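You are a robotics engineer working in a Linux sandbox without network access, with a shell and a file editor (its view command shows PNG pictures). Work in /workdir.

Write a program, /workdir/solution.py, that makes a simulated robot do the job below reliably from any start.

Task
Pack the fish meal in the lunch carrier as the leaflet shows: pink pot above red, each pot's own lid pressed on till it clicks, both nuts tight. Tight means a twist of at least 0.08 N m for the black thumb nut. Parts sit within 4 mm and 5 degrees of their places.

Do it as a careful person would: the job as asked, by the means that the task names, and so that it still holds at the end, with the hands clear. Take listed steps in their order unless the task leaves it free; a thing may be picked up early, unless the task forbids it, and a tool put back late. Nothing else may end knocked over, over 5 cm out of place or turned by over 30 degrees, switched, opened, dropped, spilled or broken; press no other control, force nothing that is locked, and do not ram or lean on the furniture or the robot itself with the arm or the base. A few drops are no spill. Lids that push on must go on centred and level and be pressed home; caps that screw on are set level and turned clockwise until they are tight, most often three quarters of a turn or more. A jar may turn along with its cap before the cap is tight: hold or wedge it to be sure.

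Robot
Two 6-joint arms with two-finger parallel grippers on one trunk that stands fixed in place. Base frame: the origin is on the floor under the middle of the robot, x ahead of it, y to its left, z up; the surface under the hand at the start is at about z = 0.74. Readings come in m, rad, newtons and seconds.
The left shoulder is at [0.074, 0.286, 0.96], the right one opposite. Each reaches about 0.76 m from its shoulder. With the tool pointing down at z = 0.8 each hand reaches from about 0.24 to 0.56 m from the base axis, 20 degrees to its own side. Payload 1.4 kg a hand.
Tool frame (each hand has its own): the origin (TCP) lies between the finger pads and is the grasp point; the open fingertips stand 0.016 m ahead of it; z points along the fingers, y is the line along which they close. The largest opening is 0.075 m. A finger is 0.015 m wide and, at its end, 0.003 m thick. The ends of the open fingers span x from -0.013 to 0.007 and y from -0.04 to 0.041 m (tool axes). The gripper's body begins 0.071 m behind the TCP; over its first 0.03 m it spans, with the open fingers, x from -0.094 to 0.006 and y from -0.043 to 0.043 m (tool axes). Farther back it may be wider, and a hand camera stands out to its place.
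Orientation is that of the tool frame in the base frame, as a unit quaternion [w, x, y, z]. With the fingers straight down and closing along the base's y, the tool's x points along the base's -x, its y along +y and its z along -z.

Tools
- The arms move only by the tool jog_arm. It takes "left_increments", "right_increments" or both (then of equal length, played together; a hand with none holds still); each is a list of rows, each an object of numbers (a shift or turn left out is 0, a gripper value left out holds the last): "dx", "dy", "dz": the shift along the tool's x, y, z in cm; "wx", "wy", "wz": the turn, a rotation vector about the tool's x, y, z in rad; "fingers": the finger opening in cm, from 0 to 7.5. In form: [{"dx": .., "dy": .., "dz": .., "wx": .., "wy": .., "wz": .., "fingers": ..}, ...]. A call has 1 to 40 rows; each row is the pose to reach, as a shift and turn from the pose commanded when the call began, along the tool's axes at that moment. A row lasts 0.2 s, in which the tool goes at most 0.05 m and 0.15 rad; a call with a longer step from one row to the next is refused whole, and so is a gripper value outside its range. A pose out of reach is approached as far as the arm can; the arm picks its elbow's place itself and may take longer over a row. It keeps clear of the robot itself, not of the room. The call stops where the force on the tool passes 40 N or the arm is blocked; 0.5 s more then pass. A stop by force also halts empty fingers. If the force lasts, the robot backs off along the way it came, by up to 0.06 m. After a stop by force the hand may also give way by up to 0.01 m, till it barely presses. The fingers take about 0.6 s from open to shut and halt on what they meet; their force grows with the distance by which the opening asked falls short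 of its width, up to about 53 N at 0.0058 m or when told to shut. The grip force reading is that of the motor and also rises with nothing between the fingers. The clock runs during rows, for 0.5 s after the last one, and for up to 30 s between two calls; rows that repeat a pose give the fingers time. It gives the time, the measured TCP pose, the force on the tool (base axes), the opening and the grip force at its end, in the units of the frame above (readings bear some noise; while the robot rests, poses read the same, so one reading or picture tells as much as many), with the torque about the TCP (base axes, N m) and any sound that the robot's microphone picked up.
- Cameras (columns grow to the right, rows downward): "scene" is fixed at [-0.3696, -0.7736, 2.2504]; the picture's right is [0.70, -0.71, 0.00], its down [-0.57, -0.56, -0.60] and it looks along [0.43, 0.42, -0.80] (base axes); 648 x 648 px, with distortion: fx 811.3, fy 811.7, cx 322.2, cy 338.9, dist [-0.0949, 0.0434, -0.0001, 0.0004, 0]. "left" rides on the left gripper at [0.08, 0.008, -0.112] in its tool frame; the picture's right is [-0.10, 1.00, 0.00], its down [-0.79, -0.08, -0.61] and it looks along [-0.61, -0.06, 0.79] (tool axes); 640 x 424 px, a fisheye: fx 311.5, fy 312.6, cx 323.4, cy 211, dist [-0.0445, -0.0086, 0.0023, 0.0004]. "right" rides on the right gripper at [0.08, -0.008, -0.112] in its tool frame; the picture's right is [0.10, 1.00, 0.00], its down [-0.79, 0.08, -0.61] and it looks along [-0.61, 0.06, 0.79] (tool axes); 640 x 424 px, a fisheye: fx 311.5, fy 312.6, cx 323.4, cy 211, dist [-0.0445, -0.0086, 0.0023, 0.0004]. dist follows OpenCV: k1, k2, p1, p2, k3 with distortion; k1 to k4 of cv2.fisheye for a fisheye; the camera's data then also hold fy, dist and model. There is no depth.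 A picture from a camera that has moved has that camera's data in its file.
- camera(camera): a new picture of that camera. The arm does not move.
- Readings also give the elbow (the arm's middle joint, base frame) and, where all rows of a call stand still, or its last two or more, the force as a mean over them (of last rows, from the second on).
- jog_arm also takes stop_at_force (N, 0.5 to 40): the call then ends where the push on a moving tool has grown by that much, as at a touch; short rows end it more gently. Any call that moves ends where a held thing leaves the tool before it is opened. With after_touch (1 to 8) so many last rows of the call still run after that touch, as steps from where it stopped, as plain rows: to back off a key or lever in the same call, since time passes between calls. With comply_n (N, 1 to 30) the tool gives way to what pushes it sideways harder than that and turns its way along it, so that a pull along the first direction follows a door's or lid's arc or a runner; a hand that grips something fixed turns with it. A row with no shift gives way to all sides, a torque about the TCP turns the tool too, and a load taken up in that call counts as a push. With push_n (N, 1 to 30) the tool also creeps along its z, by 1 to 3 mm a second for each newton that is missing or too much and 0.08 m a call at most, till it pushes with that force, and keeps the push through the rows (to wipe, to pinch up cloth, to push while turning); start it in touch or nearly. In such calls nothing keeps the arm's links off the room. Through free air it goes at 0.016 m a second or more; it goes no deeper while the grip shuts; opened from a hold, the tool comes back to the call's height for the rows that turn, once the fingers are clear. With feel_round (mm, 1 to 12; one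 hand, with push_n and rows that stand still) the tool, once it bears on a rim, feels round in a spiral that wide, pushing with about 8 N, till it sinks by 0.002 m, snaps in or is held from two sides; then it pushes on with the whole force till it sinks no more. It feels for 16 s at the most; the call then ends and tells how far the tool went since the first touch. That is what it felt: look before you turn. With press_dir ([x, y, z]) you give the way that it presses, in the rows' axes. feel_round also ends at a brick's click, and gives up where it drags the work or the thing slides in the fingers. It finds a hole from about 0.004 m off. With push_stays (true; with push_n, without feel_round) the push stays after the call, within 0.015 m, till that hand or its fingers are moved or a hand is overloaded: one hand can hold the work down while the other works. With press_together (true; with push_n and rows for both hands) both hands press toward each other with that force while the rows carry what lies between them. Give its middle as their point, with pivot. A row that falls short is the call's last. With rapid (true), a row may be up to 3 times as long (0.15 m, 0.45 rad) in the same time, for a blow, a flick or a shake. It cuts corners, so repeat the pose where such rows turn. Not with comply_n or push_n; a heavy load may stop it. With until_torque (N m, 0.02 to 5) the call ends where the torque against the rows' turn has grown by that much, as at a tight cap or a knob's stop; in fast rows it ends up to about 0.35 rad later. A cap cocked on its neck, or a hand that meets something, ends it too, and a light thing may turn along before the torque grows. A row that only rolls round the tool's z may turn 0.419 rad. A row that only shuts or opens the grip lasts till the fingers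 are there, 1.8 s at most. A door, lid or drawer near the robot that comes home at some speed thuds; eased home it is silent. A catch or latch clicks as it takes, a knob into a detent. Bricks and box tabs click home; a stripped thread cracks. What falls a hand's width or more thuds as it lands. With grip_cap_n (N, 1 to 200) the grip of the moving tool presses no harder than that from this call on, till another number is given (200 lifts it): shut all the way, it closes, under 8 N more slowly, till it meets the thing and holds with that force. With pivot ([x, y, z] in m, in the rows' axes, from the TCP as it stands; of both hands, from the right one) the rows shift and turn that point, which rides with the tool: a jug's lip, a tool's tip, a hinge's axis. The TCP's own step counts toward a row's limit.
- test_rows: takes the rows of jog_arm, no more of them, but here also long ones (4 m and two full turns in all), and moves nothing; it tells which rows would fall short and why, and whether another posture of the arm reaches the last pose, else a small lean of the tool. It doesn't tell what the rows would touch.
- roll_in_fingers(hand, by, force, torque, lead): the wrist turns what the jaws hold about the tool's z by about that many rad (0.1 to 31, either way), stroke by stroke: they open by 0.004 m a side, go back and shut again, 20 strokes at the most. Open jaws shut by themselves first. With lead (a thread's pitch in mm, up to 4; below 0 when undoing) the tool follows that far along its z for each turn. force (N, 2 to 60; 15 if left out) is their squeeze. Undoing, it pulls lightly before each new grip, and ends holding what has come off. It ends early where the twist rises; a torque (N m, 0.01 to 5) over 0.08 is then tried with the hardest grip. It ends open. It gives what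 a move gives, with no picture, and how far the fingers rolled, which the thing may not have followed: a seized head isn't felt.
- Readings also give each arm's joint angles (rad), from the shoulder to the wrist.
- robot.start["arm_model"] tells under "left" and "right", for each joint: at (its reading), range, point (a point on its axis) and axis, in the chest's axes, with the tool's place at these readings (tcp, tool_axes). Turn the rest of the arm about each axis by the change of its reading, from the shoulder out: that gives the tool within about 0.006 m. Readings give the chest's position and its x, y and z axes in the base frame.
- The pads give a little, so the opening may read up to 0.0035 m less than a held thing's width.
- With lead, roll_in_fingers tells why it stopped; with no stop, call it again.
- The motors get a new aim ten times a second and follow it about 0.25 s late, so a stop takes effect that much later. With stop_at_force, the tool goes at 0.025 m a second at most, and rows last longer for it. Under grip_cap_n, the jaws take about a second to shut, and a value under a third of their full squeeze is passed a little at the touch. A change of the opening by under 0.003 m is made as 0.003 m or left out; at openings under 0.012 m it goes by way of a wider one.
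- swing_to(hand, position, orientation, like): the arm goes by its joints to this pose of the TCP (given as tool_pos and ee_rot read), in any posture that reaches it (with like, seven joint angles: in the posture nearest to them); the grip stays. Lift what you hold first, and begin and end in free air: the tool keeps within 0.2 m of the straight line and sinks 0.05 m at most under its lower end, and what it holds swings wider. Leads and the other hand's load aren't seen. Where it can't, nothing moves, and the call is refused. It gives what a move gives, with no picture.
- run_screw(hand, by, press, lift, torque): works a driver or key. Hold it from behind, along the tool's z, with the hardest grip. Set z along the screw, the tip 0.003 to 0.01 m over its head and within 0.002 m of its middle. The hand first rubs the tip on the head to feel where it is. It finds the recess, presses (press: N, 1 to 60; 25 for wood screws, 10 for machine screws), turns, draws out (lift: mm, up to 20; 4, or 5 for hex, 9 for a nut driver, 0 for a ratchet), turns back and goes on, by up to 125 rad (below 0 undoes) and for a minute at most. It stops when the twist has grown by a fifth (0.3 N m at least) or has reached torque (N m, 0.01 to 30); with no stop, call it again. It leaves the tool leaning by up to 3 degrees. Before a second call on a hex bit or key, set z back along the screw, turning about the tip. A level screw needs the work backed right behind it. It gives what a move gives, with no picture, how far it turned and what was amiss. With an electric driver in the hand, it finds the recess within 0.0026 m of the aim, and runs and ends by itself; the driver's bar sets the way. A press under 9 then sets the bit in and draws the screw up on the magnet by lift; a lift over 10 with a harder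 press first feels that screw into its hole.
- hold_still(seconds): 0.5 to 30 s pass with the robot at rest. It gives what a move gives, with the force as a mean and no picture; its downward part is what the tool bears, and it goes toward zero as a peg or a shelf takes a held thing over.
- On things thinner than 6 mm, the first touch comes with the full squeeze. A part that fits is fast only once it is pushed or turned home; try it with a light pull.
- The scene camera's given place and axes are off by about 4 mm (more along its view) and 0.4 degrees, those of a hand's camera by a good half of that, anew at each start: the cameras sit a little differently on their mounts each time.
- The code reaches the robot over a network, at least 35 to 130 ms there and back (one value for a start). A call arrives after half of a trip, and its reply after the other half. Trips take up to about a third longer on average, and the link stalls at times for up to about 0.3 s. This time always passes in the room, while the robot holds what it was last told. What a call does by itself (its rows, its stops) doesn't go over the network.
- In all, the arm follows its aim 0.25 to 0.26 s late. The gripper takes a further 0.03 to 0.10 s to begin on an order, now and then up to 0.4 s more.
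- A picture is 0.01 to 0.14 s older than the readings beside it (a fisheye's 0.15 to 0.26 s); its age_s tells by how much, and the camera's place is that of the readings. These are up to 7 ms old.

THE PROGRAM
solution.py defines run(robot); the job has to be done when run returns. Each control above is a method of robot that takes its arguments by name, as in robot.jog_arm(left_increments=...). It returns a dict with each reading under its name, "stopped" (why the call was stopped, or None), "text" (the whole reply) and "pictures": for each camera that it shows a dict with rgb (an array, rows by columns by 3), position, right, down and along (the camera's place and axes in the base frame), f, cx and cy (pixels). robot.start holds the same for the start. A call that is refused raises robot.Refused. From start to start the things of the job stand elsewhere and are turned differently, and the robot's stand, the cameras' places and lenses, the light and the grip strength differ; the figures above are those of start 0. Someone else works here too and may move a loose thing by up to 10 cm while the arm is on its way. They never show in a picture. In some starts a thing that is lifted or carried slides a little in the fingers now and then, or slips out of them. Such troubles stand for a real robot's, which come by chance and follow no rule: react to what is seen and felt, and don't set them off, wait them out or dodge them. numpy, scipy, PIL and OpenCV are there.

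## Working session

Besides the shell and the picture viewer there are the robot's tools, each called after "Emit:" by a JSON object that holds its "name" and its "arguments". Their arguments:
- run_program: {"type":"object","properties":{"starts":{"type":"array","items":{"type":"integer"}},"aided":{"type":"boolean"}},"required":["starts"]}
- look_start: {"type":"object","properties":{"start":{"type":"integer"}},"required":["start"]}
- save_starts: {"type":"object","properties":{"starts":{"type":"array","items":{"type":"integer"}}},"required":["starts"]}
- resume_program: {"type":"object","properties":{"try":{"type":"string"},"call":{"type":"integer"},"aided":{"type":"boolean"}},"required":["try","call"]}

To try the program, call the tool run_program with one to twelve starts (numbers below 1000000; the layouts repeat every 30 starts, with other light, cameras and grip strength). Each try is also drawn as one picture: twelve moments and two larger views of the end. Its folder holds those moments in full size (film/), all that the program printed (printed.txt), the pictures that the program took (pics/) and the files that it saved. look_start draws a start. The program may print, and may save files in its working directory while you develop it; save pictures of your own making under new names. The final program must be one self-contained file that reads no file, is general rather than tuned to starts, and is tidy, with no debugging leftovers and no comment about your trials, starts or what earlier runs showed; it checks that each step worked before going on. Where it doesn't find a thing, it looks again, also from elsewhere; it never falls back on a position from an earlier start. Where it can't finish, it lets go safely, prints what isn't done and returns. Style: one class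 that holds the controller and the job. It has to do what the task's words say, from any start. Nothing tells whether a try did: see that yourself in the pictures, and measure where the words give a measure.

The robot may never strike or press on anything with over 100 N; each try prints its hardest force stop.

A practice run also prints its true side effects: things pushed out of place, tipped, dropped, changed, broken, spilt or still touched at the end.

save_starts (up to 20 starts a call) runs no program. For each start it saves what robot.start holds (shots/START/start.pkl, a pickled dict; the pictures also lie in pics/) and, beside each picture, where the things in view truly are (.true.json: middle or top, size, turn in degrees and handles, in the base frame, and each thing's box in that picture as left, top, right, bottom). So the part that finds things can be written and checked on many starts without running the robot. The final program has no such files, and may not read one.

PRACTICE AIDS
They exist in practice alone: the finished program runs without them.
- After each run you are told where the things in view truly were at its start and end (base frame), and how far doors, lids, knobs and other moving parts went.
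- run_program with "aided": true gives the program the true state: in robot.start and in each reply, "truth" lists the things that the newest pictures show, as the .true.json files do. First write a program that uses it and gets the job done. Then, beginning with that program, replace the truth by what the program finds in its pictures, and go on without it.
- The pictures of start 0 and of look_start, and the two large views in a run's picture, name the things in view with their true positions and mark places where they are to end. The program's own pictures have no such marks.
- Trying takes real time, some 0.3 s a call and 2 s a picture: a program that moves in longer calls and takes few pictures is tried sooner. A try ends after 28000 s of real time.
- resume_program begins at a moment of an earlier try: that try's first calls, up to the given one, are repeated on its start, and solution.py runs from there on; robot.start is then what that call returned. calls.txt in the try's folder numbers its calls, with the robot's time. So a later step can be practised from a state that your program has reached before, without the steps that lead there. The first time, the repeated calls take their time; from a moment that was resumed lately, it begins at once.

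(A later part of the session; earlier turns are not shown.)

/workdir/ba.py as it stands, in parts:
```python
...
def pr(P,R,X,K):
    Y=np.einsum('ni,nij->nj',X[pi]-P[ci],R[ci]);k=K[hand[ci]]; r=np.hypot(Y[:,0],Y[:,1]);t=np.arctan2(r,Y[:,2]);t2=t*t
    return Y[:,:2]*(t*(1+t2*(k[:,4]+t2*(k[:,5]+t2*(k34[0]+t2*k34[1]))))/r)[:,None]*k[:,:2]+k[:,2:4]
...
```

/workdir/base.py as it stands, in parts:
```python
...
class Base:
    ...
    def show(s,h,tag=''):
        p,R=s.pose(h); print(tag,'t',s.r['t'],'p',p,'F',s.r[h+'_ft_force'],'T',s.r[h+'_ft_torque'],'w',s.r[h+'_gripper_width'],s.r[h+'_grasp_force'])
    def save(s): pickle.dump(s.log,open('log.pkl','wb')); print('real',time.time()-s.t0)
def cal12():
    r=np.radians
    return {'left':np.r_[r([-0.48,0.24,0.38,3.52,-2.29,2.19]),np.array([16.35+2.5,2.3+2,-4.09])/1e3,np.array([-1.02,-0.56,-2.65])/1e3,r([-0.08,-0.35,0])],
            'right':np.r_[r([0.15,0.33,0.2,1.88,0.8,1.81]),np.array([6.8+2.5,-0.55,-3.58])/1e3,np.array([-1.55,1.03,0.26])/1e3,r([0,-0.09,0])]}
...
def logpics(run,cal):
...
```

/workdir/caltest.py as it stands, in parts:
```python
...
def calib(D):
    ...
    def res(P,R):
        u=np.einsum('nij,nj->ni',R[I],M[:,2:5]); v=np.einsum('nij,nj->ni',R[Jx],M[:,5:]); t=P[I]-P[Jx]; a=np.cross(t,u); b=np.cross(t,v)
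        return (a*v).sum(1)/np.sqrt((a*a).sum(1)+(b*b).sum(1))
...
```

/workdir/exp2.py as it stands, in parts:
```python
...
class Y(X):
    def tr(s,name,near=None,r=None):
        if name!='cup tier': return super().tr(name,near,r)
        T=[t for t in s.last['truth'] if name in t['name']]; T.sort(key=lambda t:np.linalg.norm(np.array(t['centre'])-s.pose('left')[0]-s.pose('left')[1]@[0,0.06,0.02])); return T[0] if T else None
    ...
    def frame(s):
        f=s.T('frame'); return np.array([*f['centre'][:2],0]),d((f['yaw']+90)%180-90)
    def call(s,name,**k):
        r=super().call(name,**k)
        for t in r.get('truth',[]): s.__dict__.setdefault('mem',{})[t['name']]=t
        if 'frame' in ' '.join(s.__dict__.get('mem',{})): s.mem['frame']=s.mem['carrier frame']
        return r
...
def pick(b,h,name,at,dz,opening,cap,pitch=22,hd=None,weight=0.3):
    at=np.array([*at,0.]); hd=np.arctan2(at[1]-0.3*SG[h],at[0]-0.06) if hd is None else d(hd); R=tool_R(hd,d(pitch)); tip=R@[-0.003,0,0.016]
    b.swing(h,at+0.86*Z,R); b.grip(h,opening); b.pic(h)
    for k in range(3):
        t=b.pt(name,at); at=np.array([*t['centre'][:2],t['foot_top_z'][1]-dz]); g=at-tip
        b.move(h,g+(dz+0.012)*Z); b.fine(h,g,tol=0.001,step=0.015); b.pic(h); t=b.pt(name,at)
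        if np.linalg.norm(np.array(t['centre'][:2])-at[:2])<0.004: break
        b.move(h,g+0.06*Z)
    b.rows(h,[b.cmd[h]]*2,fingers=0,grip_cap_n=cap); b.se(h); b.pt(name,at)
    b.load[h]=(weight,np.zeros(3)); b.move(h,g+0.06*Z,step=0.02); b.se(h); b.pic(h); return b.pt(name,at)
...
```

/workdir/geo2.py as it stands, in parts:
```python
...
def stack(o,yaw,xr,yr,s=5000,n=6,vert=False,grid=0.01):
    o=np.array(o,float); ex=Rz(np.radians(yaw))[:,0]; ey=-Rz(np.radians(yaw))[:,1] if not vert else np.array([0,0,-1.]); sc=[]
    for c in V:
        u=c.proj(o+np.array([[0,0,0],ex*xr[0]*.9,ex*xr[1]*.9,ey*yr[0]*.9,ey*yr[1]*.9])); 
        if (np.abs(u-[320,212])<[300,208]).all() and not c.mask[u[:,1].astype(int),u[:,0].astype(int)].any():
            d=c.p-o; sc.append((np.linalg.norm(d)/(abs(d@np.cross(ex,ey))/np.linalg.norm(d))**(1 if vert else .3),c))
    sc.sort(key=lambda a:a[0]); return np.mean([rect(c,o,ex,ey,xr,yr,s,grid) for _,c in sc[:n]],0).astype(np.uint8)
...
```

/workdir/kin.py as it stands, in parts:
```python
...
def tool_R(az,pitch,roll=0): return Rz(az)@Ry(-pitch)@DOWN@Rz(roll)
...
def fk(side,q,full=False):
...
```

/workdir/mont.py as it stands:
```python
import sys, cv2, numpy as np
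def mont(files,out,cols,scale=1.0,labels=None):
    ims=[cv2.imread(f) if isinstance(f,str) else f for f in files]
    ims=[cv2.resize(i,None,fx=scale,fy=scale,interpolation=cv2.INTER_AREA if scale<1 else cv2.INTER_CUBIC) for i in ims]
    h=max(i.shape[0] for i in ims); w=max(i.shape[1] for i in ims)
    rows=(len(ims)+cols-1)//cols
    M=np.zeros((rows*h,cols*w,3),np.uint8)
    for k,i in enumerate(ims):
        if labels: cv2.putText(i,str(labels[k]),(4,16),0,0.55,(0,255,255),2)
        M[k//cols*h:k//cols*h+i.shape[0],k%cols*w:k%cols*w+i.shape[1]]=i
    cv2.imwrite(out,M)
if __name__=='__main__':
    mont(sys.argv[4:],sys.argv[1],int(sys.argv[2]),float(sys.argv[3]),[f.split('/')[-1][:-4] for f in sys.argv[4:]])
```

View /workdir/tmp/a.png

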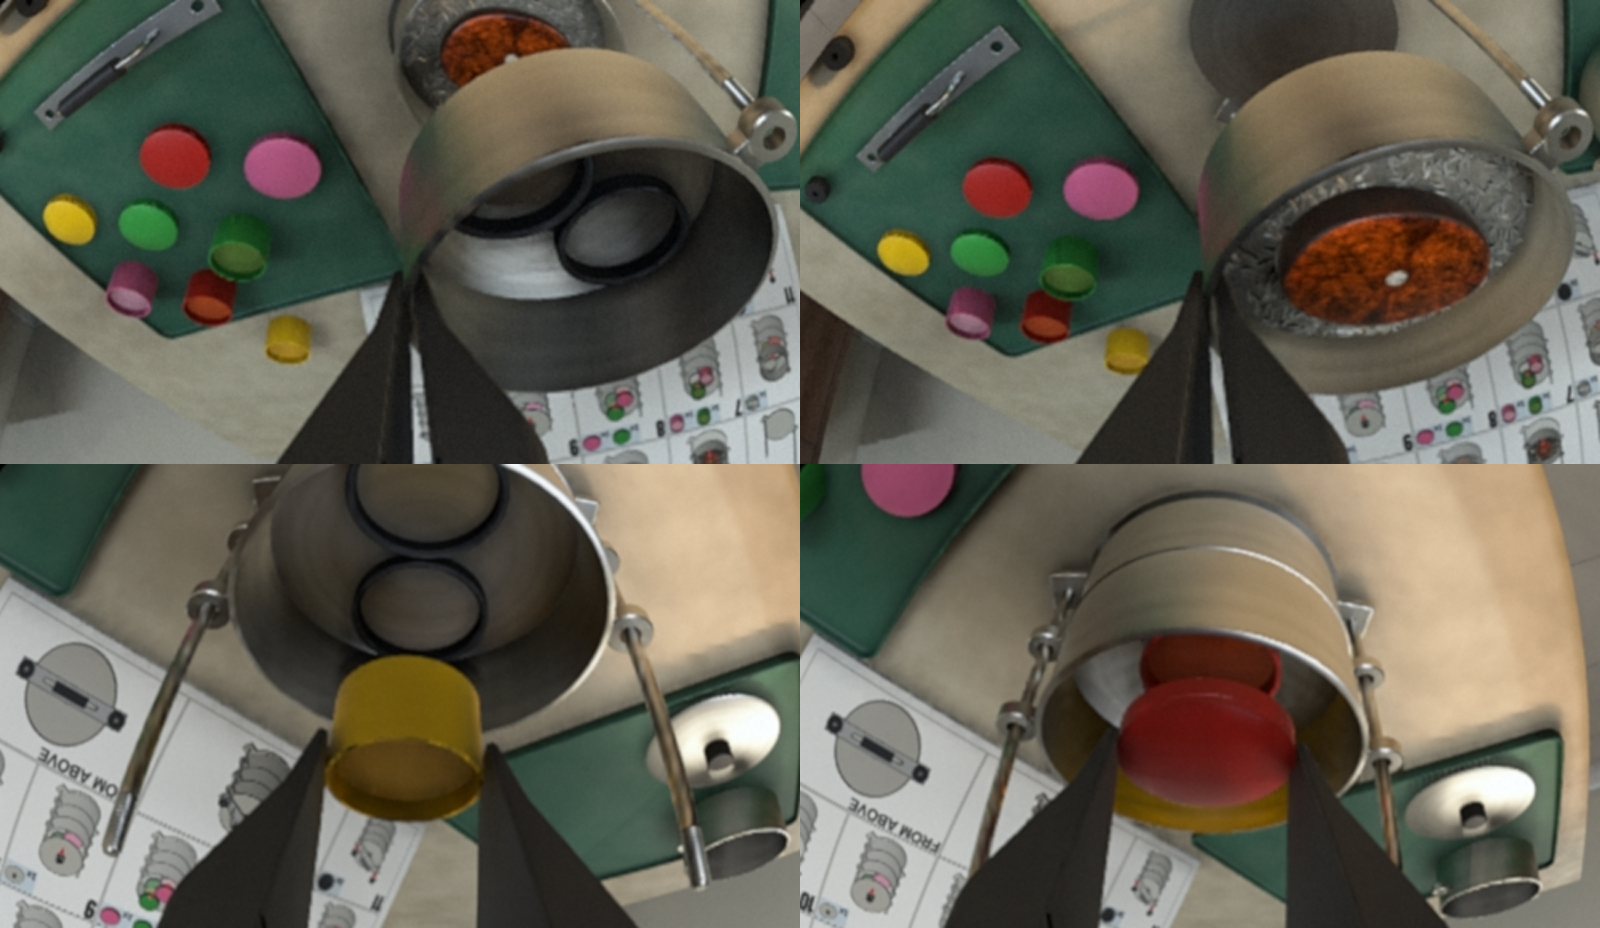

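View /workdir/tmp/b.png

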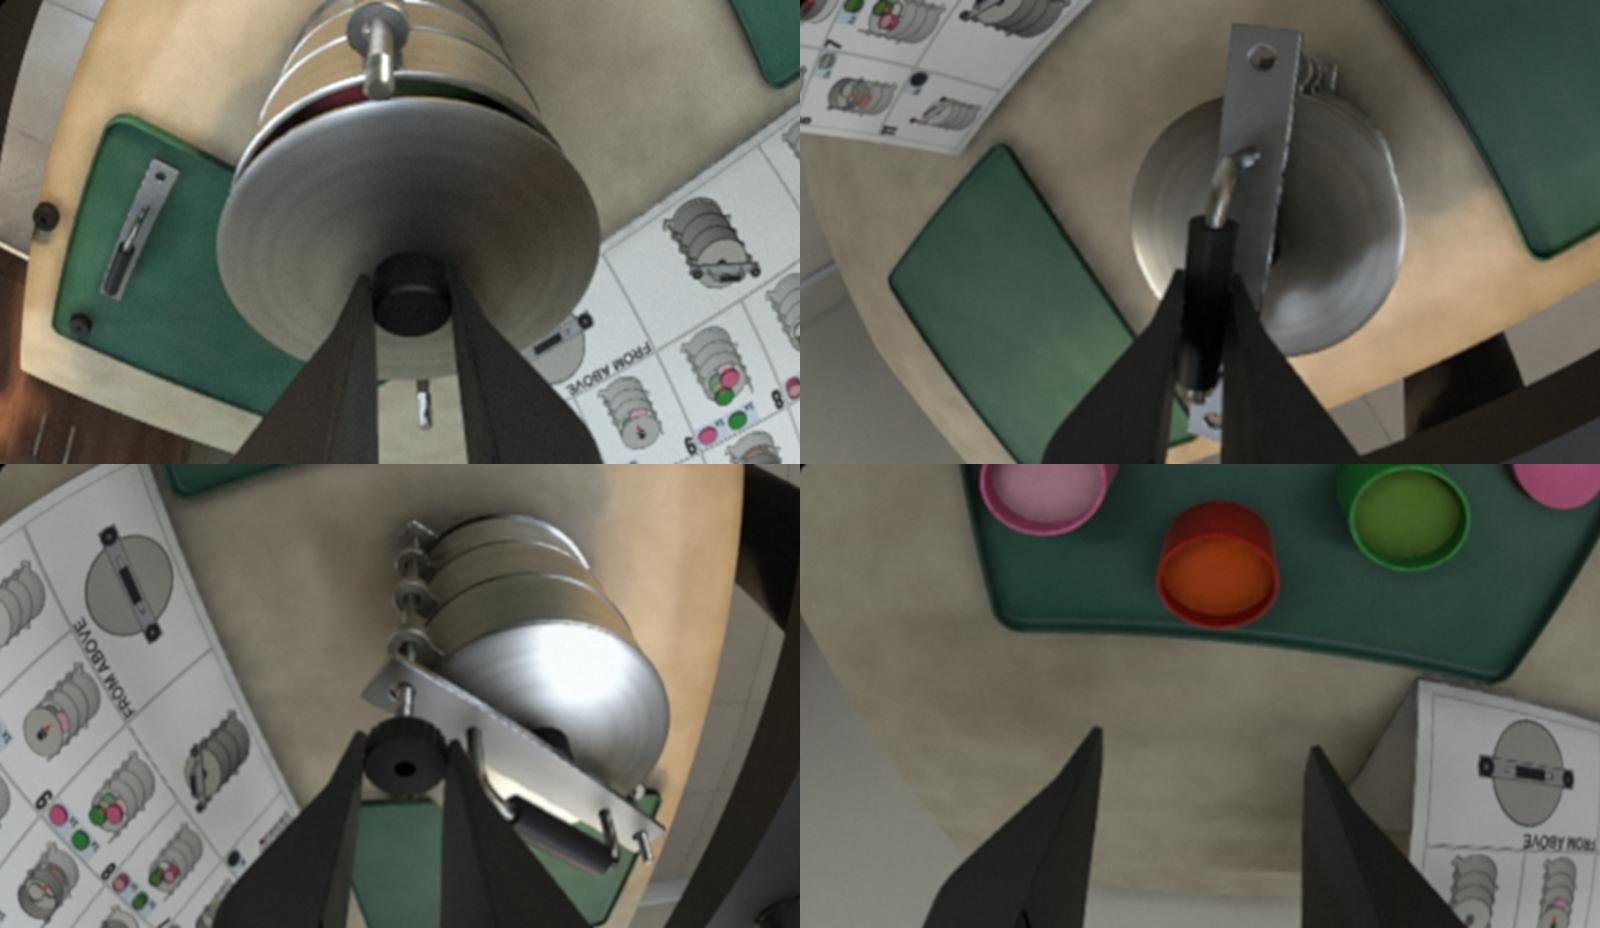

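```bash
cd /workdir
mkdir -p parts; cat > parts/a_geo.py <<'E'
"""Packs a lunch carrier with two arms, guided by the hand cameras.

Poses are 4 x 4 matrices in the base frame. A twist is (shift, turn) about the base origin.
"""
from itertools import combinations, product
from types import SimpleNamespace

import cv2
import numpy as np
from scipy.spatial.transform import Rotation

MM = 0.001
DEG = np.pi / 180
UP = np.array([0.0, 0.0, 1.0])
SIDE = {"left": 1, "right": -1}
OTHER = {"left": "right", "right": "left"}


# ---------------------------------------------------------------- poses

def skew(v):
    return np.array([[0, -v[2], v[1]], [v[2], 0, -v[0]], [-v[1], v[0], 0]])


def screw(twist):
    """The motion that a twist makes in unit time."""
    angle = np.linalg.norm(twist[3:]) + 1e-7
    k = skew(twist[3:]) / angle
    sine, versine = np.sin(angle), 2 * np.sin(angle / 2) ** 2
    drift = np.eye(3) + versine / angle * k + (1 - sine / angle) * k @ k
    return pose_of(drift @ twist[:3], np.eye(3) + sine * k + versine * k @ k)


def pose_of(position, axes=np.eye(3)):
    pose = np.eye(4)
    pose[:3, :3], pose[:3, 3] = axes, position
    return pose


def turn(axis, angle):
    """A turn about the x (0), y (1) or z (2) axis."""
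    pose, i, j = np.eye(4), (axis + 1) % 3, (axis + 2) % 3
    pose[i, i] = pose[j, j] = np.cos(angle)
    pose[j, i] = np.sin(angle)
    pose[i, j] = -pose[j, i]
    return pose


def shift(x=0.0, y=0.0, z=0.0):
    return pose_of([x, y, z])


def inverse(pose):
    return pose_of(-pose[:3, 3] @ pose[:3, :3], pose[:3, :3].T)


def apply(pose, points):
    return np.asarray(points) @ pose[:3, :3].T + pose[:3, 3]


def rotvec(pose):
    return Rotation.from_matrix(pose[:3, :3]).as_rotvec()


def yaw_of(pose):
    return np.arctan2(pose[1, 0], pose[0, 0])


def tilt_of(pose):
    return np.arccos(np.clip(pose[2, 2], -1, 1))


def upright(position, yaw=0.0):
    return pose_of(position) @ turn(2, yaw)


def wrap(angle, period=2 * np.pi):
    return (angle + period / 2) % period - period / 2


def apart(a, b):
    """Distance of two poses as seen from above."""
    return np.linalg.norm(a[:2, 3] - b[:2, 3])


def about(point):
    """The twists of three shifts and three turns about a point, as columns."""
    return np.block([[np.eye(3), skew(point)], [np.zeros((3, 3)), np.eye(3)]])


def pointing(heading, pitch, lean=0.0):
    """The tool pointing down, tipped toward a heading and leaning to one side."""
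    return turn(2, heading) @ turn(0, lean) @ turn(1, np.pi - pitch)


# ---------------------------------------------------------------- the arms

JOINT_LOW = np.array([-2.583, -1.536, 0.3, -1.536, 0.035, -2.059])
JOINT_HIGH = np.array([3.019, 2.059, 3.054, 1.536, 3.107, 2.059])
JOINT_STIFFNESS = np.array([80.0, 80.0, 80.0, 15.0, 10.0, 10.0])
UPPER_ARM, FOREARM, WRIST = 0.264, (0.245, 0.06), 0.074


def shoulder(hand):
    return np.array([0.06, 0.3 * SIDE[hand], 0.96])


def forward(hand, q):
    """The tool's pose at these joint angles, and the twist of each joint."""
    s = SIDE[hand]
    links = ((shoulder(hand), 2, -s, q[0]), ((0.02, 0, 0), 1, 1, q[1]),
             ((0, 0, UPPER_ARM), 1, 1, q[2] - np.pi / 2), ((FOREARM[0], 0, FOREARM[1]), 1, 1, q[3]),
             ((WRIST, 0, 0), 2, s, q[4] - np.pi / 2), ((0, 0, 0), 0, -s, q[5]))
    pose, twists = np.eye(4), np.empty((6, 6))
    for i, (offset, axis, sign, angle) in enumerate(links):
        pose = pose @ pose_of(offset) @ turn(axis, sign * angle)
        twists[3:, i] = sign * pose[:3, axis]
        twists[:3, i] = skew(pose[:3, 3]) @ twists[3:, i]
    return pose @ shift(0.1663, 0, -0.044) @ turn(1, np.pi / 2), twists


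def backward(hand, pose):
    """The joint angles for a pose of the tool, or None if it is out of reach."""
    s = SIDE[hand]
    wrist = apply(pose, (-0.044, 0, -0.1663)) - shoulder(hand)
    azimuth = np.arctan2(wrist[1], wrist[0])
    rest = turn(2, -azimuth) @ pose @ turn(1, -np.pi / 2)
    yaw = np.arcsin(np.clip(rest[1, 0], -1, 1))
    pitch = wrap(np.arctan2(-rest[2, 0], rest[0, 0]) - np.pi / 2) + np.pi / 2
    rest = turn(2, -yaw) @ turn(1, -pitch) @ rest
    out, up = np.hypot(*wrist[:2]) - 0.02 - WRIST * np.cos(pitch), wrist[2] + WRIST * np.sin(pitch)
    forearm = np.hypot(*FOREARM)
    cosine = (out ** 2 + up ** 2 - UPPER_ARM ** 2 - forearm ** 2) / (2 * UPPER_ARM * forearm)
    if abs(cosine) > 1:
        return None
    bend = np.arccos(cosine)
    lift = np.arctan2(out, up) - np.arctan2(forearm * np.sin(bend), UPPER_ARM + forearm * cosine)
    elbow = bend + np.arctan2(FOREARM[1], FOREARM[0])
    return np.array([-s * azimuth, lift, elbow, pitch - lift - elbow + np.pi / 2,
                     np.pi / 2 + s * yaw, -s * np.arctan2(rest[2, 1], rest[1, 1])])


def camera_mount(hand):
    axes = Rotation.from_euler("ZYX", [90 + 5.6 * SIDE[hand], 0, -37.73], degrees=True).as_matrix()
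    return pose_of([0.0795, 0.0078 * SIDE[hand], -0.1114], axes)

E
cat > parts/b_shapes.py <<'E'

# ---------------------------------------------------------------- the parts

TABLE, TRAY = 0.740, 0.744
ROD_X, ROD_TOP, EAR_Z, RING_Y, TIER_STEP, NEST = 0.072, 0.187, 0.0365, 0.0285, 0.046, 0.004


def drum(radius, low, high, bore=0.0, x=0.0, y=0.0, drawn=True):
    """An upright cylinder or tube, given in mm: base, axis, length, radius, bore, has edges."""
    return [x * MM, y * MM, low * MM, 0, 0, 1, (high - low) * MM, radius * MM, bore * MM, drawn]


def shape(drums, height, weight, corners=(), symmetric=True):
    """Cylinders and mirrored straight edges (a path of corners, in mm) of a kind of part."""
    paths = [np.array(corners) * MM * (i, j, 1) for i in (1, -1) for j in (1, -1) if corners]
    edges = [pair for path in paths for pair in zip(path, path[1:])]
    return SimpleNamespace(drums=np.array(drums), edges=edges, height=height * MM, weight=weight,
                           symmetric=symmetric)


TIER = [drum(61, 4, 50, 59), drum(58, 0, 4, drawn=False)] + [drum(9, 36.5, 42.5, 4.4, x) for x in (-72, 72)]
SHAPES = {
    "frame": shape([drum(63, 0, 4)] + [drum(3, 4, 187, x=x) for x in (-72, 72)], 187, 2.0,
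                   [(62, 11, 4), (82, 11, 4), (82, 0, 4)], False),
    "rice tier": shape(TIER + [drum(58, 4, 28, drawn=False)], 50, 4.3, symmetric=False),
    "cup tier": shape(TIER + [drum(28, 4, 11, 25.5, y=y) for y in (-28.5, 28.5)], 50, 1.8, symmetric=False),
    "pot": shape([drum(24, 0, 32, 22.5), drum(23, 0, 24, drawn=False)], 32, 0.3),
    "lid": shape([drum(27, 0, 8.3)], 10, 0.1),
    "cover": shape([drum(61.5, 4, 6), drum(12, 9, 21)], 21, 1.0),
    "handle": shape([drum(11, 0, 4, 4, x, drawn=False) for x in (-72, 72)]
                    + [drum(11, 0, 4, x=x, drawn=False) for x in range(-56, 57, 14)]
                    + [drum(4, 3.5, 4, 3.99, x) for x in (-72, 72)]
                    + [drum(2.5, 4, 30, x=x) for x in (-45, 45)]
                    + [[-0.027, 0, 0.036, 1, 0, 0, 0.054, 0.007, 0, True]], 43, 1.0,
                    [(0, 11, 4), (83, 11, 4), (83, 0, 4)], False),
    "nut": shape([drum(13, 5, 15, 3)], 15, 0.1),
}


def new_thing(kind, pose, colour=None):
    return SimpleNamespace(kind=kind, shape=SHAPES[kind], pose=pose, colour=colour)


def drums_of(things):
    """The cylinders of these things in the base frame."""
    rows = [np.c_[apply(t.pose, t.shape.drums[:, :3]), t.shape.drums[:, 3:6] @ t.pose[:3, :3].T,
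                  t.shape.drums[:, 6:]] for t in things]
    return np.concatenate(rows + [np.empty((0, 10))])


def split(vectors, drums):
    """The parts of vectors (points by drums by 3) along and across the drums' axes."""
    along = (vectors * drums[:, 3:6]).sum(-1)
    return along, vectors - along[..., None] * drums[:, 3:6]


def hidden(points, eye, drums, slack=0.3 * MM):
    """Tells which points the drums hide from the eye."""
    height, offset = split(points[:, None] - drums[:, :3], drums)
    rise, run = split((eye - points)[:, None], drums)
    a, b, c = (run * run).sum(-1) + 1e-12, (run * offset).sum(-1), (offset * offset).sum(-1)

    def inside(radius):
        half = np.sqrt(np.maximum(b * b - a * (c - radius ** 2), 0))
        return (-b - half) / a, (-b + half) / a

    ends = np.sort(np.stack([slack - height, drums[:, 6] - slack - height]) / (rise + 1e-12), axis=0)
    (enter, leave), (bore_in, bore_out) = inside(drums[:, 7] - slack), inside(drums[:, 8] + slack)
    enter, leave = np.maximum(np.maximum(enter, ends[0]), 0), np.minimum(np.minimum(leave, ends[1]), 1)
    return ((enter < leave) & ((enter < bore_in) | (leave > bore_out))).any(1)


def finger_corners(opening, side):
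    """The corners of one wedge-shaped finger in the tool's axes, from its tip back."""
    stations = ((16, -10, 3), (0, -20, 6.5), (-20, -40, 12), (-55, -90, 22))
    return np.array([[(x, side * (opening / MM / 2 + y), z) for x, y in ((4, 0), (4, thick), (far, 2), (far, 0))]
                     for z, far, thick in stations]) * MM

E
cat > parts/c_vision.py <<'E'

# ---------------------------------------------------------------- pictures

def to_pixels(view, points):
    local = apply(inverse(view.pose), points)
    radius = np.hypot(local[..., 0], local[..., 1]) + 1e-12
    angle = np.minimum(np.arctan2(radius, local[..., 2]), 1.5)
    bent = angle * np.polyval([*view.dist[::-1], 1], angle ** 2)
    return local[..., :2] * (bent / radius)[..., None] * view.focal + view.centre


def to_rays(view, pixels):
    """Unit rays in the camera's axes."""
    flat = (pixels - view.centre) / view.focal
    angle = bent = np.linalg.norm(flat, axis=-1) + 1e-12
    for _ in range(8):
        angle = bent / np.polyval([*view.dist[::-1], 1], angle ** 2)
    return np.c_[flat * (np.sin(angle) / bent)[:, None], np.cos(angle)]


def sample(image, pixels, method=cv2.INTER_LINEAR):
    return cv2.remap(image, pixels.astype(np.float32), None, method)


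def edge_field(rgb):
    """Thin edges as vectors at twice their normal's angle, of length up to 1 whatever the contrast."""
    image = cv2.GaussianBlur(rgb.astype(np.float32), (0, 0), 0.8)
    dx, dy = cv2.Sobel(image, -1, 1, 0, scale=1 / 8), cv2.Sobel(image, -1, 0, 1, scale=1 / 8)
    field = np.dstack([(dx * dx - dy * dy).sum(2), (2 * dx * dy).sum(2)])
    power = np.linalg.norm(field, axis=2)
    return field / (cv2.dilate(power, np.ones((3, 3))) + 9)[..., None]


def free_mask(view, hands):
    """Marks the pixels that neither the lens's rim nor one of the hands (pose, opening) covers."""
    mask = np.zeros(view.rgb.shape[:2], np.uint8)
    cv2.circle(mask, tuple(int(c) for c in view.centre), int(1.02 * view.focal[0]), 1, -1)
    mask[:3], mask[:, :3], mask[:, -3:], mask[335:] = 0, 0, 0, 0
    for tool, opening in hands:
        fingers = [finger_corners(opening, side) for side in (1, -1)]
        lumps = [finger[i:i + 2].reshape(-1, 3) for finger in fingers for i in range(3)]
        if np.linalg.norm(apply(inverse(tool), view.pose[:3, 3])) > 0.17:
            lumps.append(np.array(list(product((-0.094, 0.1), (-0.045, 0.045), (-0.2, -0.09)))))
            lumps.append(np.array(list(product((-0.094, 0.006), (-0.045, 0.045), (-0.1, -0.055)))))
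        for lump in lumps:
            hull = cv2.convexHull(to_pixels(view, apply(tool, lump)).astype(np.int32))
            cv2.fillConvexPoly(mask, hull, 0)
            cv2.polylines(mask, [hull], True, 0, 7)
    return mask


def curves_of(thing, view, spacing=4.0):
    """Yields the points and tangents of each edge of a thing, some pixels apart."""
    eye = view.pose[:3, 3]
    step = spacing * np.linalg.norm(thing.pose[:3, 3] - eye) / view.focal[0]

    def line(start, end):
        count = int(np.linalg.norm(end - start) / step) + 1
        return start + np.outer((np.arange(count) + 0.5) / count, end - start), np.tile(end - start, (count, 1))

    for row in drums_of([thing]):
        base, axis, (length, radius, bore, drawn) = row[:3], row[3:6], row[6:]
        if not drawn:
            continue
        across = np.cross(axis, eye - base)
        distance = np.linalg.norm(across) + 1e-9
        across, toward = across / distance, np.cross(across, axis) / distance
        for size, level in ((radius, 0), (radius, length), (bore, length)):
            if size:
                count = max(12, int(2 * np.pi * size / step))
                angles = np.arange(count)[:, None] * 2 * np.pi / count
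                yield (base + level * axis + size * (np.cos(angles) * toward + np.sin(angles) * across),
                       np.cos(angles) * across - np.sin(angles) * toward)
        if distance > 2 * radius:
            near = base + radius ** 2 / distance * toward
            side = radius * np.sqrt(1 - (radius / distance) ** 2) * across
            flanks = line(near + side, near + side + length * axis), line(near - side + length * axis, near - side)
            yield tuple(np.concatenate(part) for part in zip(*flanks))
    for edge in thing.shape.edges:
        yield line(*apply(thing.pose, edge))


def outline(thing, view, drums):
    """The visible edge points of a thing: pixels, normals, and how the pixels follow a twist."""
    curves = list(curves_of(thing, view))
    points, tangents = (np.concatenate(part) for part in zip(*curves))
    curve = np.repeat(np.arange(len(curves)), [len(c[0]) for c in curves])
    pixels = to_pixels(view, points)
    seen = sample(view.mask, pixels[None], cv2.INTER_NEAREST)[0] > 0
    seen[seen] = ~hidden(points[seen], view.pose[:3, 3], drums)
    if seen.sum() < 8:
        return None
    points, pixels = points[seen], pixels[seen]
    slope = (to_pixels(view, points[:, None] + 1e-5 * np.eye(3)) - pixels[:, None]).transpose(0, 2, 1) / 1e-5
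    along = np.einsum("nij,nj->ni", slope, tangents[seen])
    normals = along[:, ::-1] * (1, -1) / (np.linalg.norm(along, axis=1)[:, None] + 1e-12)
    return SimpleNamespace(thing=thing, view=view, pixels=pixels, normals=normals, curve=curve[seen],
                           motion=np.concatenate([slope, np.cross(points[:, None], slope)], axis=2))


def edge_match(line, field, twists=np.zeros((1, 6))):
    """For each twist and each point of an outline, how well an edge of the picture lies on it."""
    moved = line.pixels + (twists @ line.motion.reshape(-1, 6).T).reshape(len(twists), -1, 2)
    x, y = line.normals.T
    found = sample(field, moved)
    return np.maximum(found[..., 0] * (x * x - y * y) + found[..., 1] * 2 * x * y, 0)


def edge_equations(line, reach):
    """Normal equations for the twist that lays an outline on the nearest edges within reach (pixels)."""
    steps = np.arange(-9, 10) * 0.5
    profile = line.pixels[:, None] + steps[:, None] * line.normals[:, None]
    sideways = line.normals[:, None, ::-1] * (1, -1)
    colours = sum(sample(line.view.smooth, profile + k * sideways, cv2.INTER_CUBIC) for k in (-1, 0, 1)) / 3
    slope = np.linalg.norm(colours[:, 2:] - colours[:, :-2], axis=2)
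    before, peak, after = slope[:, :-2], slope[:, 1:-1], slope[:, 2:]
    offsets = steps[2:-2] + 0.25 * (after - before) / np.maximum(2 * peak - before - after, 1e-6)
    merit = ((peak >= before) & (peak >= after)) * peak ** 2 / (peak ** 2 + 30) / (1 + (offsets / reach) ** 2) ** 2
    best = np.arange(len(merit)), merit.argmax(1)
    counts = np.bincount(line.curve)
    weight = merit[best] / 0.35 ** 2 / np.sqrt(1 + counts[line.curve] / 5)
    rows = np.c_[np.einsum("ni,nij->nj", line.normals, line.motion), np.eye(len(counts))[line.curve]]
    matrix = rows.T @ (rows * weight[:, None]) + np.diag([0] * 6 + [1 / 0.3 ** 2] * len(counts))
    vector = rows.T @ (weight * np.clip(offsets[best], -4, 4))
    # Each edge may look a little too wide or too narrow; these unknowns are eliminated.
    gain = matrix[:6, 6:] / np.diag(matrix)[6:]
    return matrix[:6, :6] - gain @ matrix[6:, :6], vector[:6] - gain @ vector[6:]


class Adjustment:
    """Unknown small motions of things and cameras, and the least squares that settle them."""

    def __init__(self, views, things, blocks, scenery=()):
        """Each block is (spread of each unknown, [(thing or view that it moves, its twists)])."""
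        self.views, self.things, self.scenery = views, things, list(scenery)
        self.spread = np.concatenate([spread for spread, _ in blocks])
        self.values = np.zeros(len(self.spread))
        self.basis = {id(node): np.zeros((6, len(self.spread))) for node in views + things}
        ends = np.cumsum([len(spread) for spread, _ in blocks])
        self.slices = [slice(end - len(spread), end) for end, (spread, _) in zip(ends, blocks)]
        for part, (_, members) in zip(self.slices, blocks):
            for node, twists in members:
                self.basis[id(node)][:, part] = twists
        self.random = np.random.default_rng(0)

    def relative(self, a, b):
        return self.basis[id(a)] - self.basis[id(b)]

    def outlines(self, part=slice(None)):
        drums = drums_of(self.things + self.scenery)
        lines = (outline(t, v, drums) for t in self.things for v in self.views if self.relative(t, v)[:, part].any())
        return [line for line in lines if line]

    def move(self, step):
        self.values += step
        for node in self.views + self.things:
            node.pose = screw(self.basis[id(node)] @ step) @ node.pose

    def search(self, part, size=1.0):
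        """Tries many values for one block, ever closer round the best ones."""
        lines, spread = self.outlines(part), self.spread[part]
        elite = np.zeros((1, len(spread)))
        for count, scale, blur in ((2000, 1, 1), (600, 0.3, 1), (600, 0.15, 0), (400, 0.06, 0)):
            noise = self.random.normal(size=(count, len(spread))) * spread * scale * size
            trials = np.r_[elite, elite[self.random.integers(len(elite), size=count)] + noise]
            score = -0.7 * (((trials + self.values[part]) / spread) ** 2).sum(1)
            for line in lines:
                twists = trials @ self.relative(line.thing, line.view)[:, part].T
                weight = (1 + blur) / np.sqrt(1 + np.bincount(line.curve)[line.curve] / 20)
                score += edge_match(line, line.view.edges[blur], twists) @ weight
            elite = trials[np.argsort(-score)[:20]]
        step = np.zeros(len(self.spread))
        step[part] = elite[0]
        self.move(step)

    def settle(self, reach, extra=()):
        """One Gauss-Newton step; extra holds further equations (node, node, matrix, vector)."""
        matrix, vector = np.diag(self.spread ** -2), -self.values / self.spread ** 2
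        terms = [(line.thing, line.view, *edge_equations(line, reach)) for line in self.outlines()]
        for a, b, local_matrix, local_vector in terms + list(extra):
            basis = self.relative(a, b)
            matrix += basis.T @ local_matrix @ basis
            vector += basis.T @ local_vector
        self.move(np.linalg.solve(matrix, vector))


def support(thing, views, things):
    """The share of a thing's outline that the views bear out."""
    drums = drums_of(things)
    lines = [line for line in (outline(thing, view, drums) for view in views) if line]
    return sum(edge_match(line, line.view.edges[0]).sum() for line in lines) / (
        sum(len(line.pixels) for line in lines) + 10)


def spread(across, height, tilt, yaw):
    """The spread of a pose, from mm and degrees."""
    return np.array([across * MM, across * MM, height * MM, tilt * DEG, tilt * DEG, yaw * DEG])


def block(sigma, *nodes):
    """Unknowns that move some things or a view as one body."""
    centre = nodes[0].pose[:3, 3] + (nodes[0].shape.height / 2 * UP if hasattr(nodes[0], "shape") else 0)
    return sigma, [(node, about(centre)) for node in nodes]


def new_view(picture, pose, hands):
    view = SimpleNamespace(rgb=picture["rgb"], pose=pose, focal=np.array([picture["f"], picture["fy"]]),
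                           centre=np.array([picture["cx"], picture["cy"]]), dist=np.array(picture["dist"][:4]))
    field = edge_field(view.rgb)
    view.edges = field, cv2.GaussianBlur(field, (0, 0), 1.5)
    view.smooth = cv2.GaussianBlur(view.rgb.astype(np.float32), (0, 0), 0.5)
    view.mask = free_mask(view, hands)
    return view

E
cat > build.sh <<'E'
cd /workdir; cat parts/[a-z]_*.py > packer.py
E
sh build.sh
cat > dv.py <<'E'
"""dev helpers for the vision core"""
import pickle, importlib, time
from base import logpics, cal12, mont_dummy if False else logpics
E
cat > dv.py <<'E'
"""dev helpers for the vision core"""
import pickle, time
from base import logpics, cal12
from packer import *
from mont import mont
np.set_printoptions(precision=2,suppress=True,linewidth=200)
KIND={'carrier frame':'frame','rice tier':'rice tier','cup tier':'cup tier','round carrier cover':'cover','carrier handle':'handle','black thumb nut':'nut'}
def from_truth(t):
    n=t['name']; k=KIND.get(n) or n.split()[-1]; col=n.split()[0] if k in('pot','lid') else None
    th=new_thing(k,upright([t['centre'][0],t['centre'][1],t['centre'][2]-SHAPES[k].height/2],t['yaw']*DEG),col); th.t=t
    if t['tilt']==0: th.pose[2,3]=t['foot_top_z'][0]
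    return th
def logview(c):
    hands=[(pose_of(*c.tool[h]),c.r[h+'_gripper_width']) for h in SIDE]
    v=new_view(c.d,pose_of(c.p,c.R),hands); v.hand=c.h; v.tools=dict(zip(SIDE,hands)); return v
def overlay(view,things,only=None,s=2,box=None,gam=0.8):
    im=cv2.resize((255*(view.rgb[...,::-1]/255)**gam).astype(np.uint8),None,fx=s,fy=s,interpolation=cv2.INTER_CUBIC); D=drums_of(things)
    for t in (only or things):
        l=outline(t,view,D)
        if l:
            m=edge_match(l,view.edges[0])[0]
            for u,k in zip(l.pixels,m): cv2.circle(im,tuple(np.round(((u+.5)*s-.5)*16).astype(int)),14,(0,255,255) if k>0.35 else (255,0,255),-1,cv2.LINE_AA,4)
    c=cv2.findContours(cv2.resize(view.mask,None,fx=s,fy=s,interpolation=cv2.INTER_NEAREST),cv2.RETR_LIST,cv2.CHAIN_APPROX_NONE)[0]; cv2.drawContours(im,c,-1,(255,128,0))
    return im if box is None else im[int(box[1]*s):int(box[3]*s),int(box[0]*s):int(box[2]*s)].copy()
E
cat > t1.py <<'E'
from dv import *
import kin
q=np.array([.3,.4,1.3,.9,1.2,.5])
for h in SIDE:
    p,R=kin.fk(h,q); T,_=forward(h,q); print(abs(T-pose_of(p,R)).max(),abs(backward(h,T)-q).max(),abs(pointing(.3,.2)[:3,:3]-kin.tool_R(.3,.2)).max())
G={n:logpics(n+'_start12',cal12()) for n in ['009','010','011','012','015','016','017']}
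ims=[]
for n,i in [('010',5),('010',12),('011',5),('016',14)]:
    c=G[n][i]; v=logview(c); T=[from_truth(t) for t in c.truth]; T=[t for t in T if apart(t.pose,v.tools[c.h][0])<0.13]
    t0=time.time()
    B=[block(spread(1.5,1.5,.3,.3),v)]+[block(spread(1,1,2 if t.t['tilt'] else .3,1),t) for t in T]; P0=[t.pose.copy() for t in T]
    A=Adjustment([v],T,B)
    for s in A.slices: A.search(s)
    for r in (1.5,1,.7,.7): A.settle(r)
    print(n,i,time.time()-t0,A.values[:6]*1e3)
    for t,s in zip(T,A.slices[1:]): print('  ',t.kind,t.colour,t.t['tilt'],A.values[s]*([1e3]*3+[57.3]*3),round(support(t,[v],T),2))
    ims.append(overlay(v,T,s=1.7,box=(90,0,570,290)))
mont(ims,'tmp/a.png',2)
E
python t1.py
```

```text
2.220446049250313e-16 4.440892098500626e-16 3.0531133177191805e-16
2.220446049250313e-16 4.440892098500626e-16 3.0531133177191805e-16
010 5 0.1564924716949463 [-2.32  0.39  2.33  0.64  0.07  0.65]
   frame None 0 [ 0.3  -0.26 -0.02 -0.17  0.05  0.49] 0.45
   rice tier None 0 [ 0.02  0.59 -0.31  0.1  -0.07  0.  ] 0.43
   cup tier None 1 [ 0.82 -0.58 -0.78 -0.51  0.41  0.15] 0.51
   lid pink 0 [-0.11  0.07  0.07  0.01 -0.01 -0.  ] 0.67
010 12 0.130418062210083 [-0.24 -2.5   4.02 -5.19 -2.33 -3.23]
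   frame None 0 [-0.72 -0.33 -1.   -0.01 -0.03 -0.31] 0.49
   rice tier None 0 [-0.03  0.55 -0.44 -0.04 -0.14  0.87] 0.52
   cup tier None 0 [-0.11  0.22 -0.53  0.3   0.09  0.42] 0.52
   pot yellow 1 [ 0.96  0.67  0.19  0.02 -0.34  0.  ] 0.59
011 5 0.15439963340759277 [-1.25 -1.21  3.64 -5.81 -5.55  0.82]
   frame None 0 [ 0.3   0.21 -0.4   0.21  0.06 -0.27] 0.37
   rice tier None 0 [-0.19  0.01 -0.71  0.14 -0.06  0.19] 0.52
   cup tier None 0 [ 0.09 -0.08 -0.77  0.04  0.18 -0.1 ] 0.56
   pot red 0 [ 0.15  0.55 -0.81  0.07  0.03  0.  ] 0.44
   pot yellow 0 [0. 0. 0. 0. 0. 0.] 0.0
   lid red 1 [-0.07 -0.2   0.68  0.01 -0.41 -0.  ] 0.57
   lid yellow 0 [ 0.28  0.05  0.41  0.01 -0.01 -0.  ] 0.48Traceback (most recent call last):
  File "/workdir/t1.py", line 9, in <module>
    c=G[n][i]; v=logview(c); T=[from_truth(t) for t in c.truth]; T=[t for t in T if apart(t.pose,v.tools[c.h][0])<0.13]
                                ~~~~~~~~~~^^^
  File "/workdir/dv.py", line 10, in from_truth
    th=new_thing(k,upright([t['centre'][0],t['centre'][1],t['centre'][2]-SHAPES[k].height/2],t['yaw']*DEG),col); th.t=t
                                                                         ~~~~~~^^^
KeyError: 'leaflet'
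```

View /workdir/tmp/a.png

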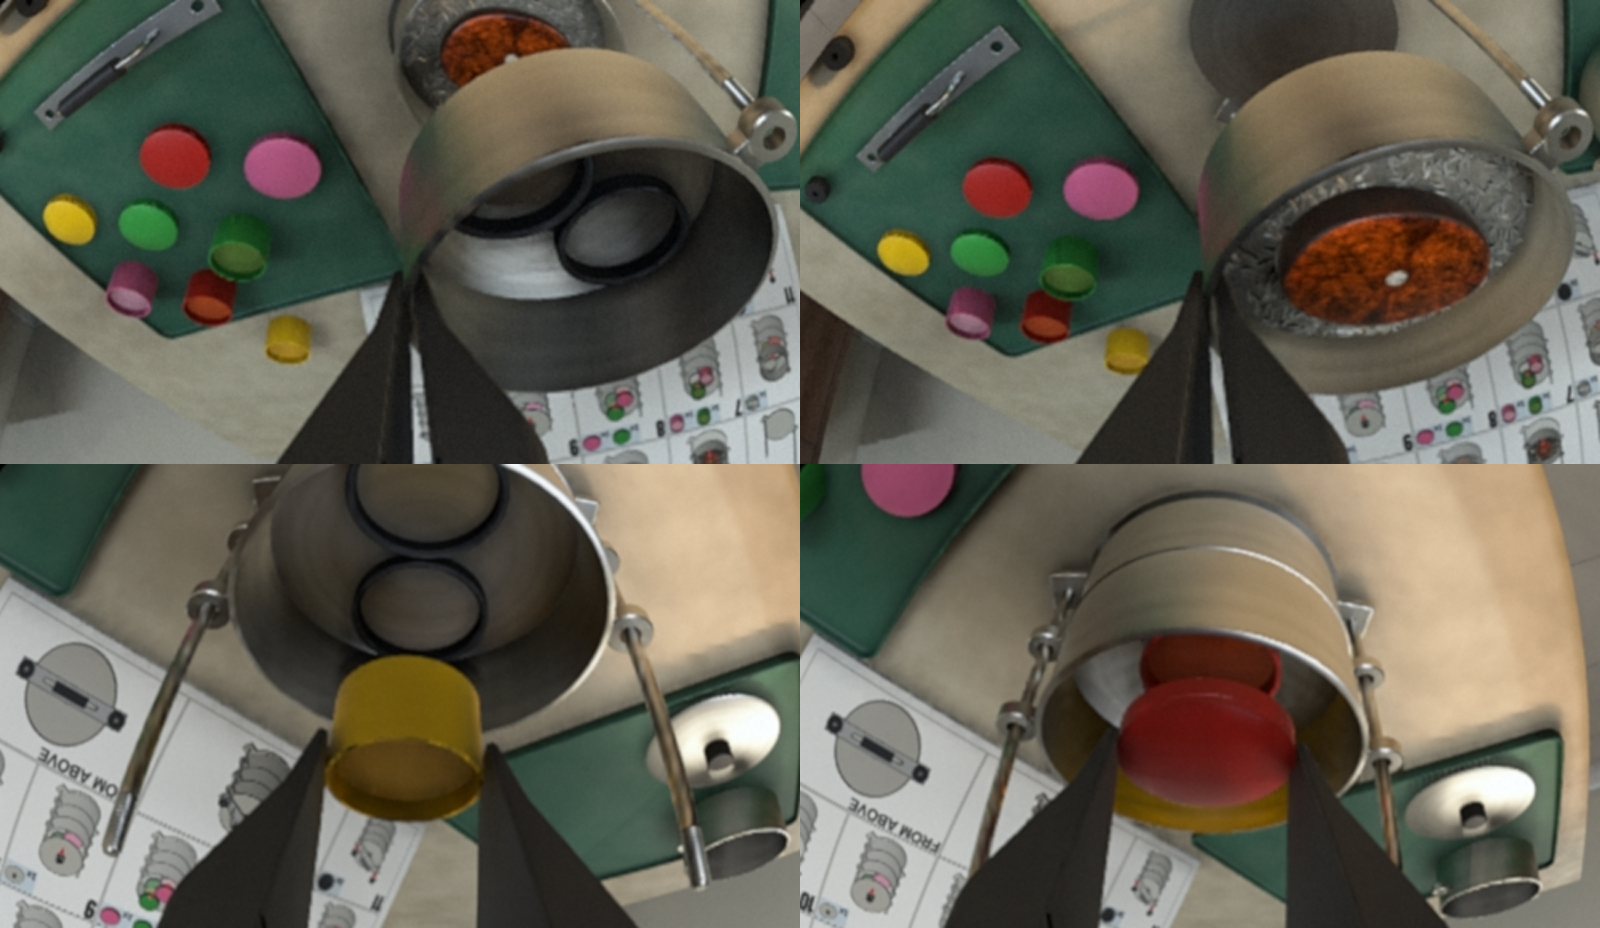

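```bash
cd /workdir; sed -i "s/for t in c.truth\]/for t in c.truth if known(t)]/" t1.py; cat >> dv.py <<'E'
def known(t): return t['name'] in KIND or t['name'].split()[-1] in('pot','lid')
E
python t1.py | tail -12
```

```text
   pot yellow 0 [0. 0. 0. 0. 0. 0.] 0.0
   lid red 1 [-0.07 -0.2   0.68  0.01 -0.41 -0.  ] 0.57
   lid yellow 0 [ 0.28  0.05  0.41  0.01 -0.01 -0.  ] 0.48
016 14 0.21418380737304688 [-1.22 -1.22  2.64  1.13 -8.35  2.9 ]
   frame None 0 [-0.41  1.38 -0.09  0.15  0.46  0.74] 0.33
   rice tier None 0 [ 0.28  1.14 -0.7   0.03 -0.29 -0.43] 0.43
   cup tier None 0 [ 0.21  0.46  0.45 -0.   -0.06 -0.09] 0.37
   cup tier None 0 [-0.39 -0.27  0.32 -0.18  0.29 -0.54] 0.45
   cover None 0 [ 0.08 -0.86 -0.63 -0.   -0.02  0.  ] 0.53
   handle None 0 [ 0.19 -1.45  0.65 -0.46  0.15 -0.38] 0.42
   lid pink 0 [0. 0. 0. 0. 0. 0.] 0.0
   nut None 2 [ 0.58  0.14 -1.18 -0.19  0.52 -0.  ] 0.34
```

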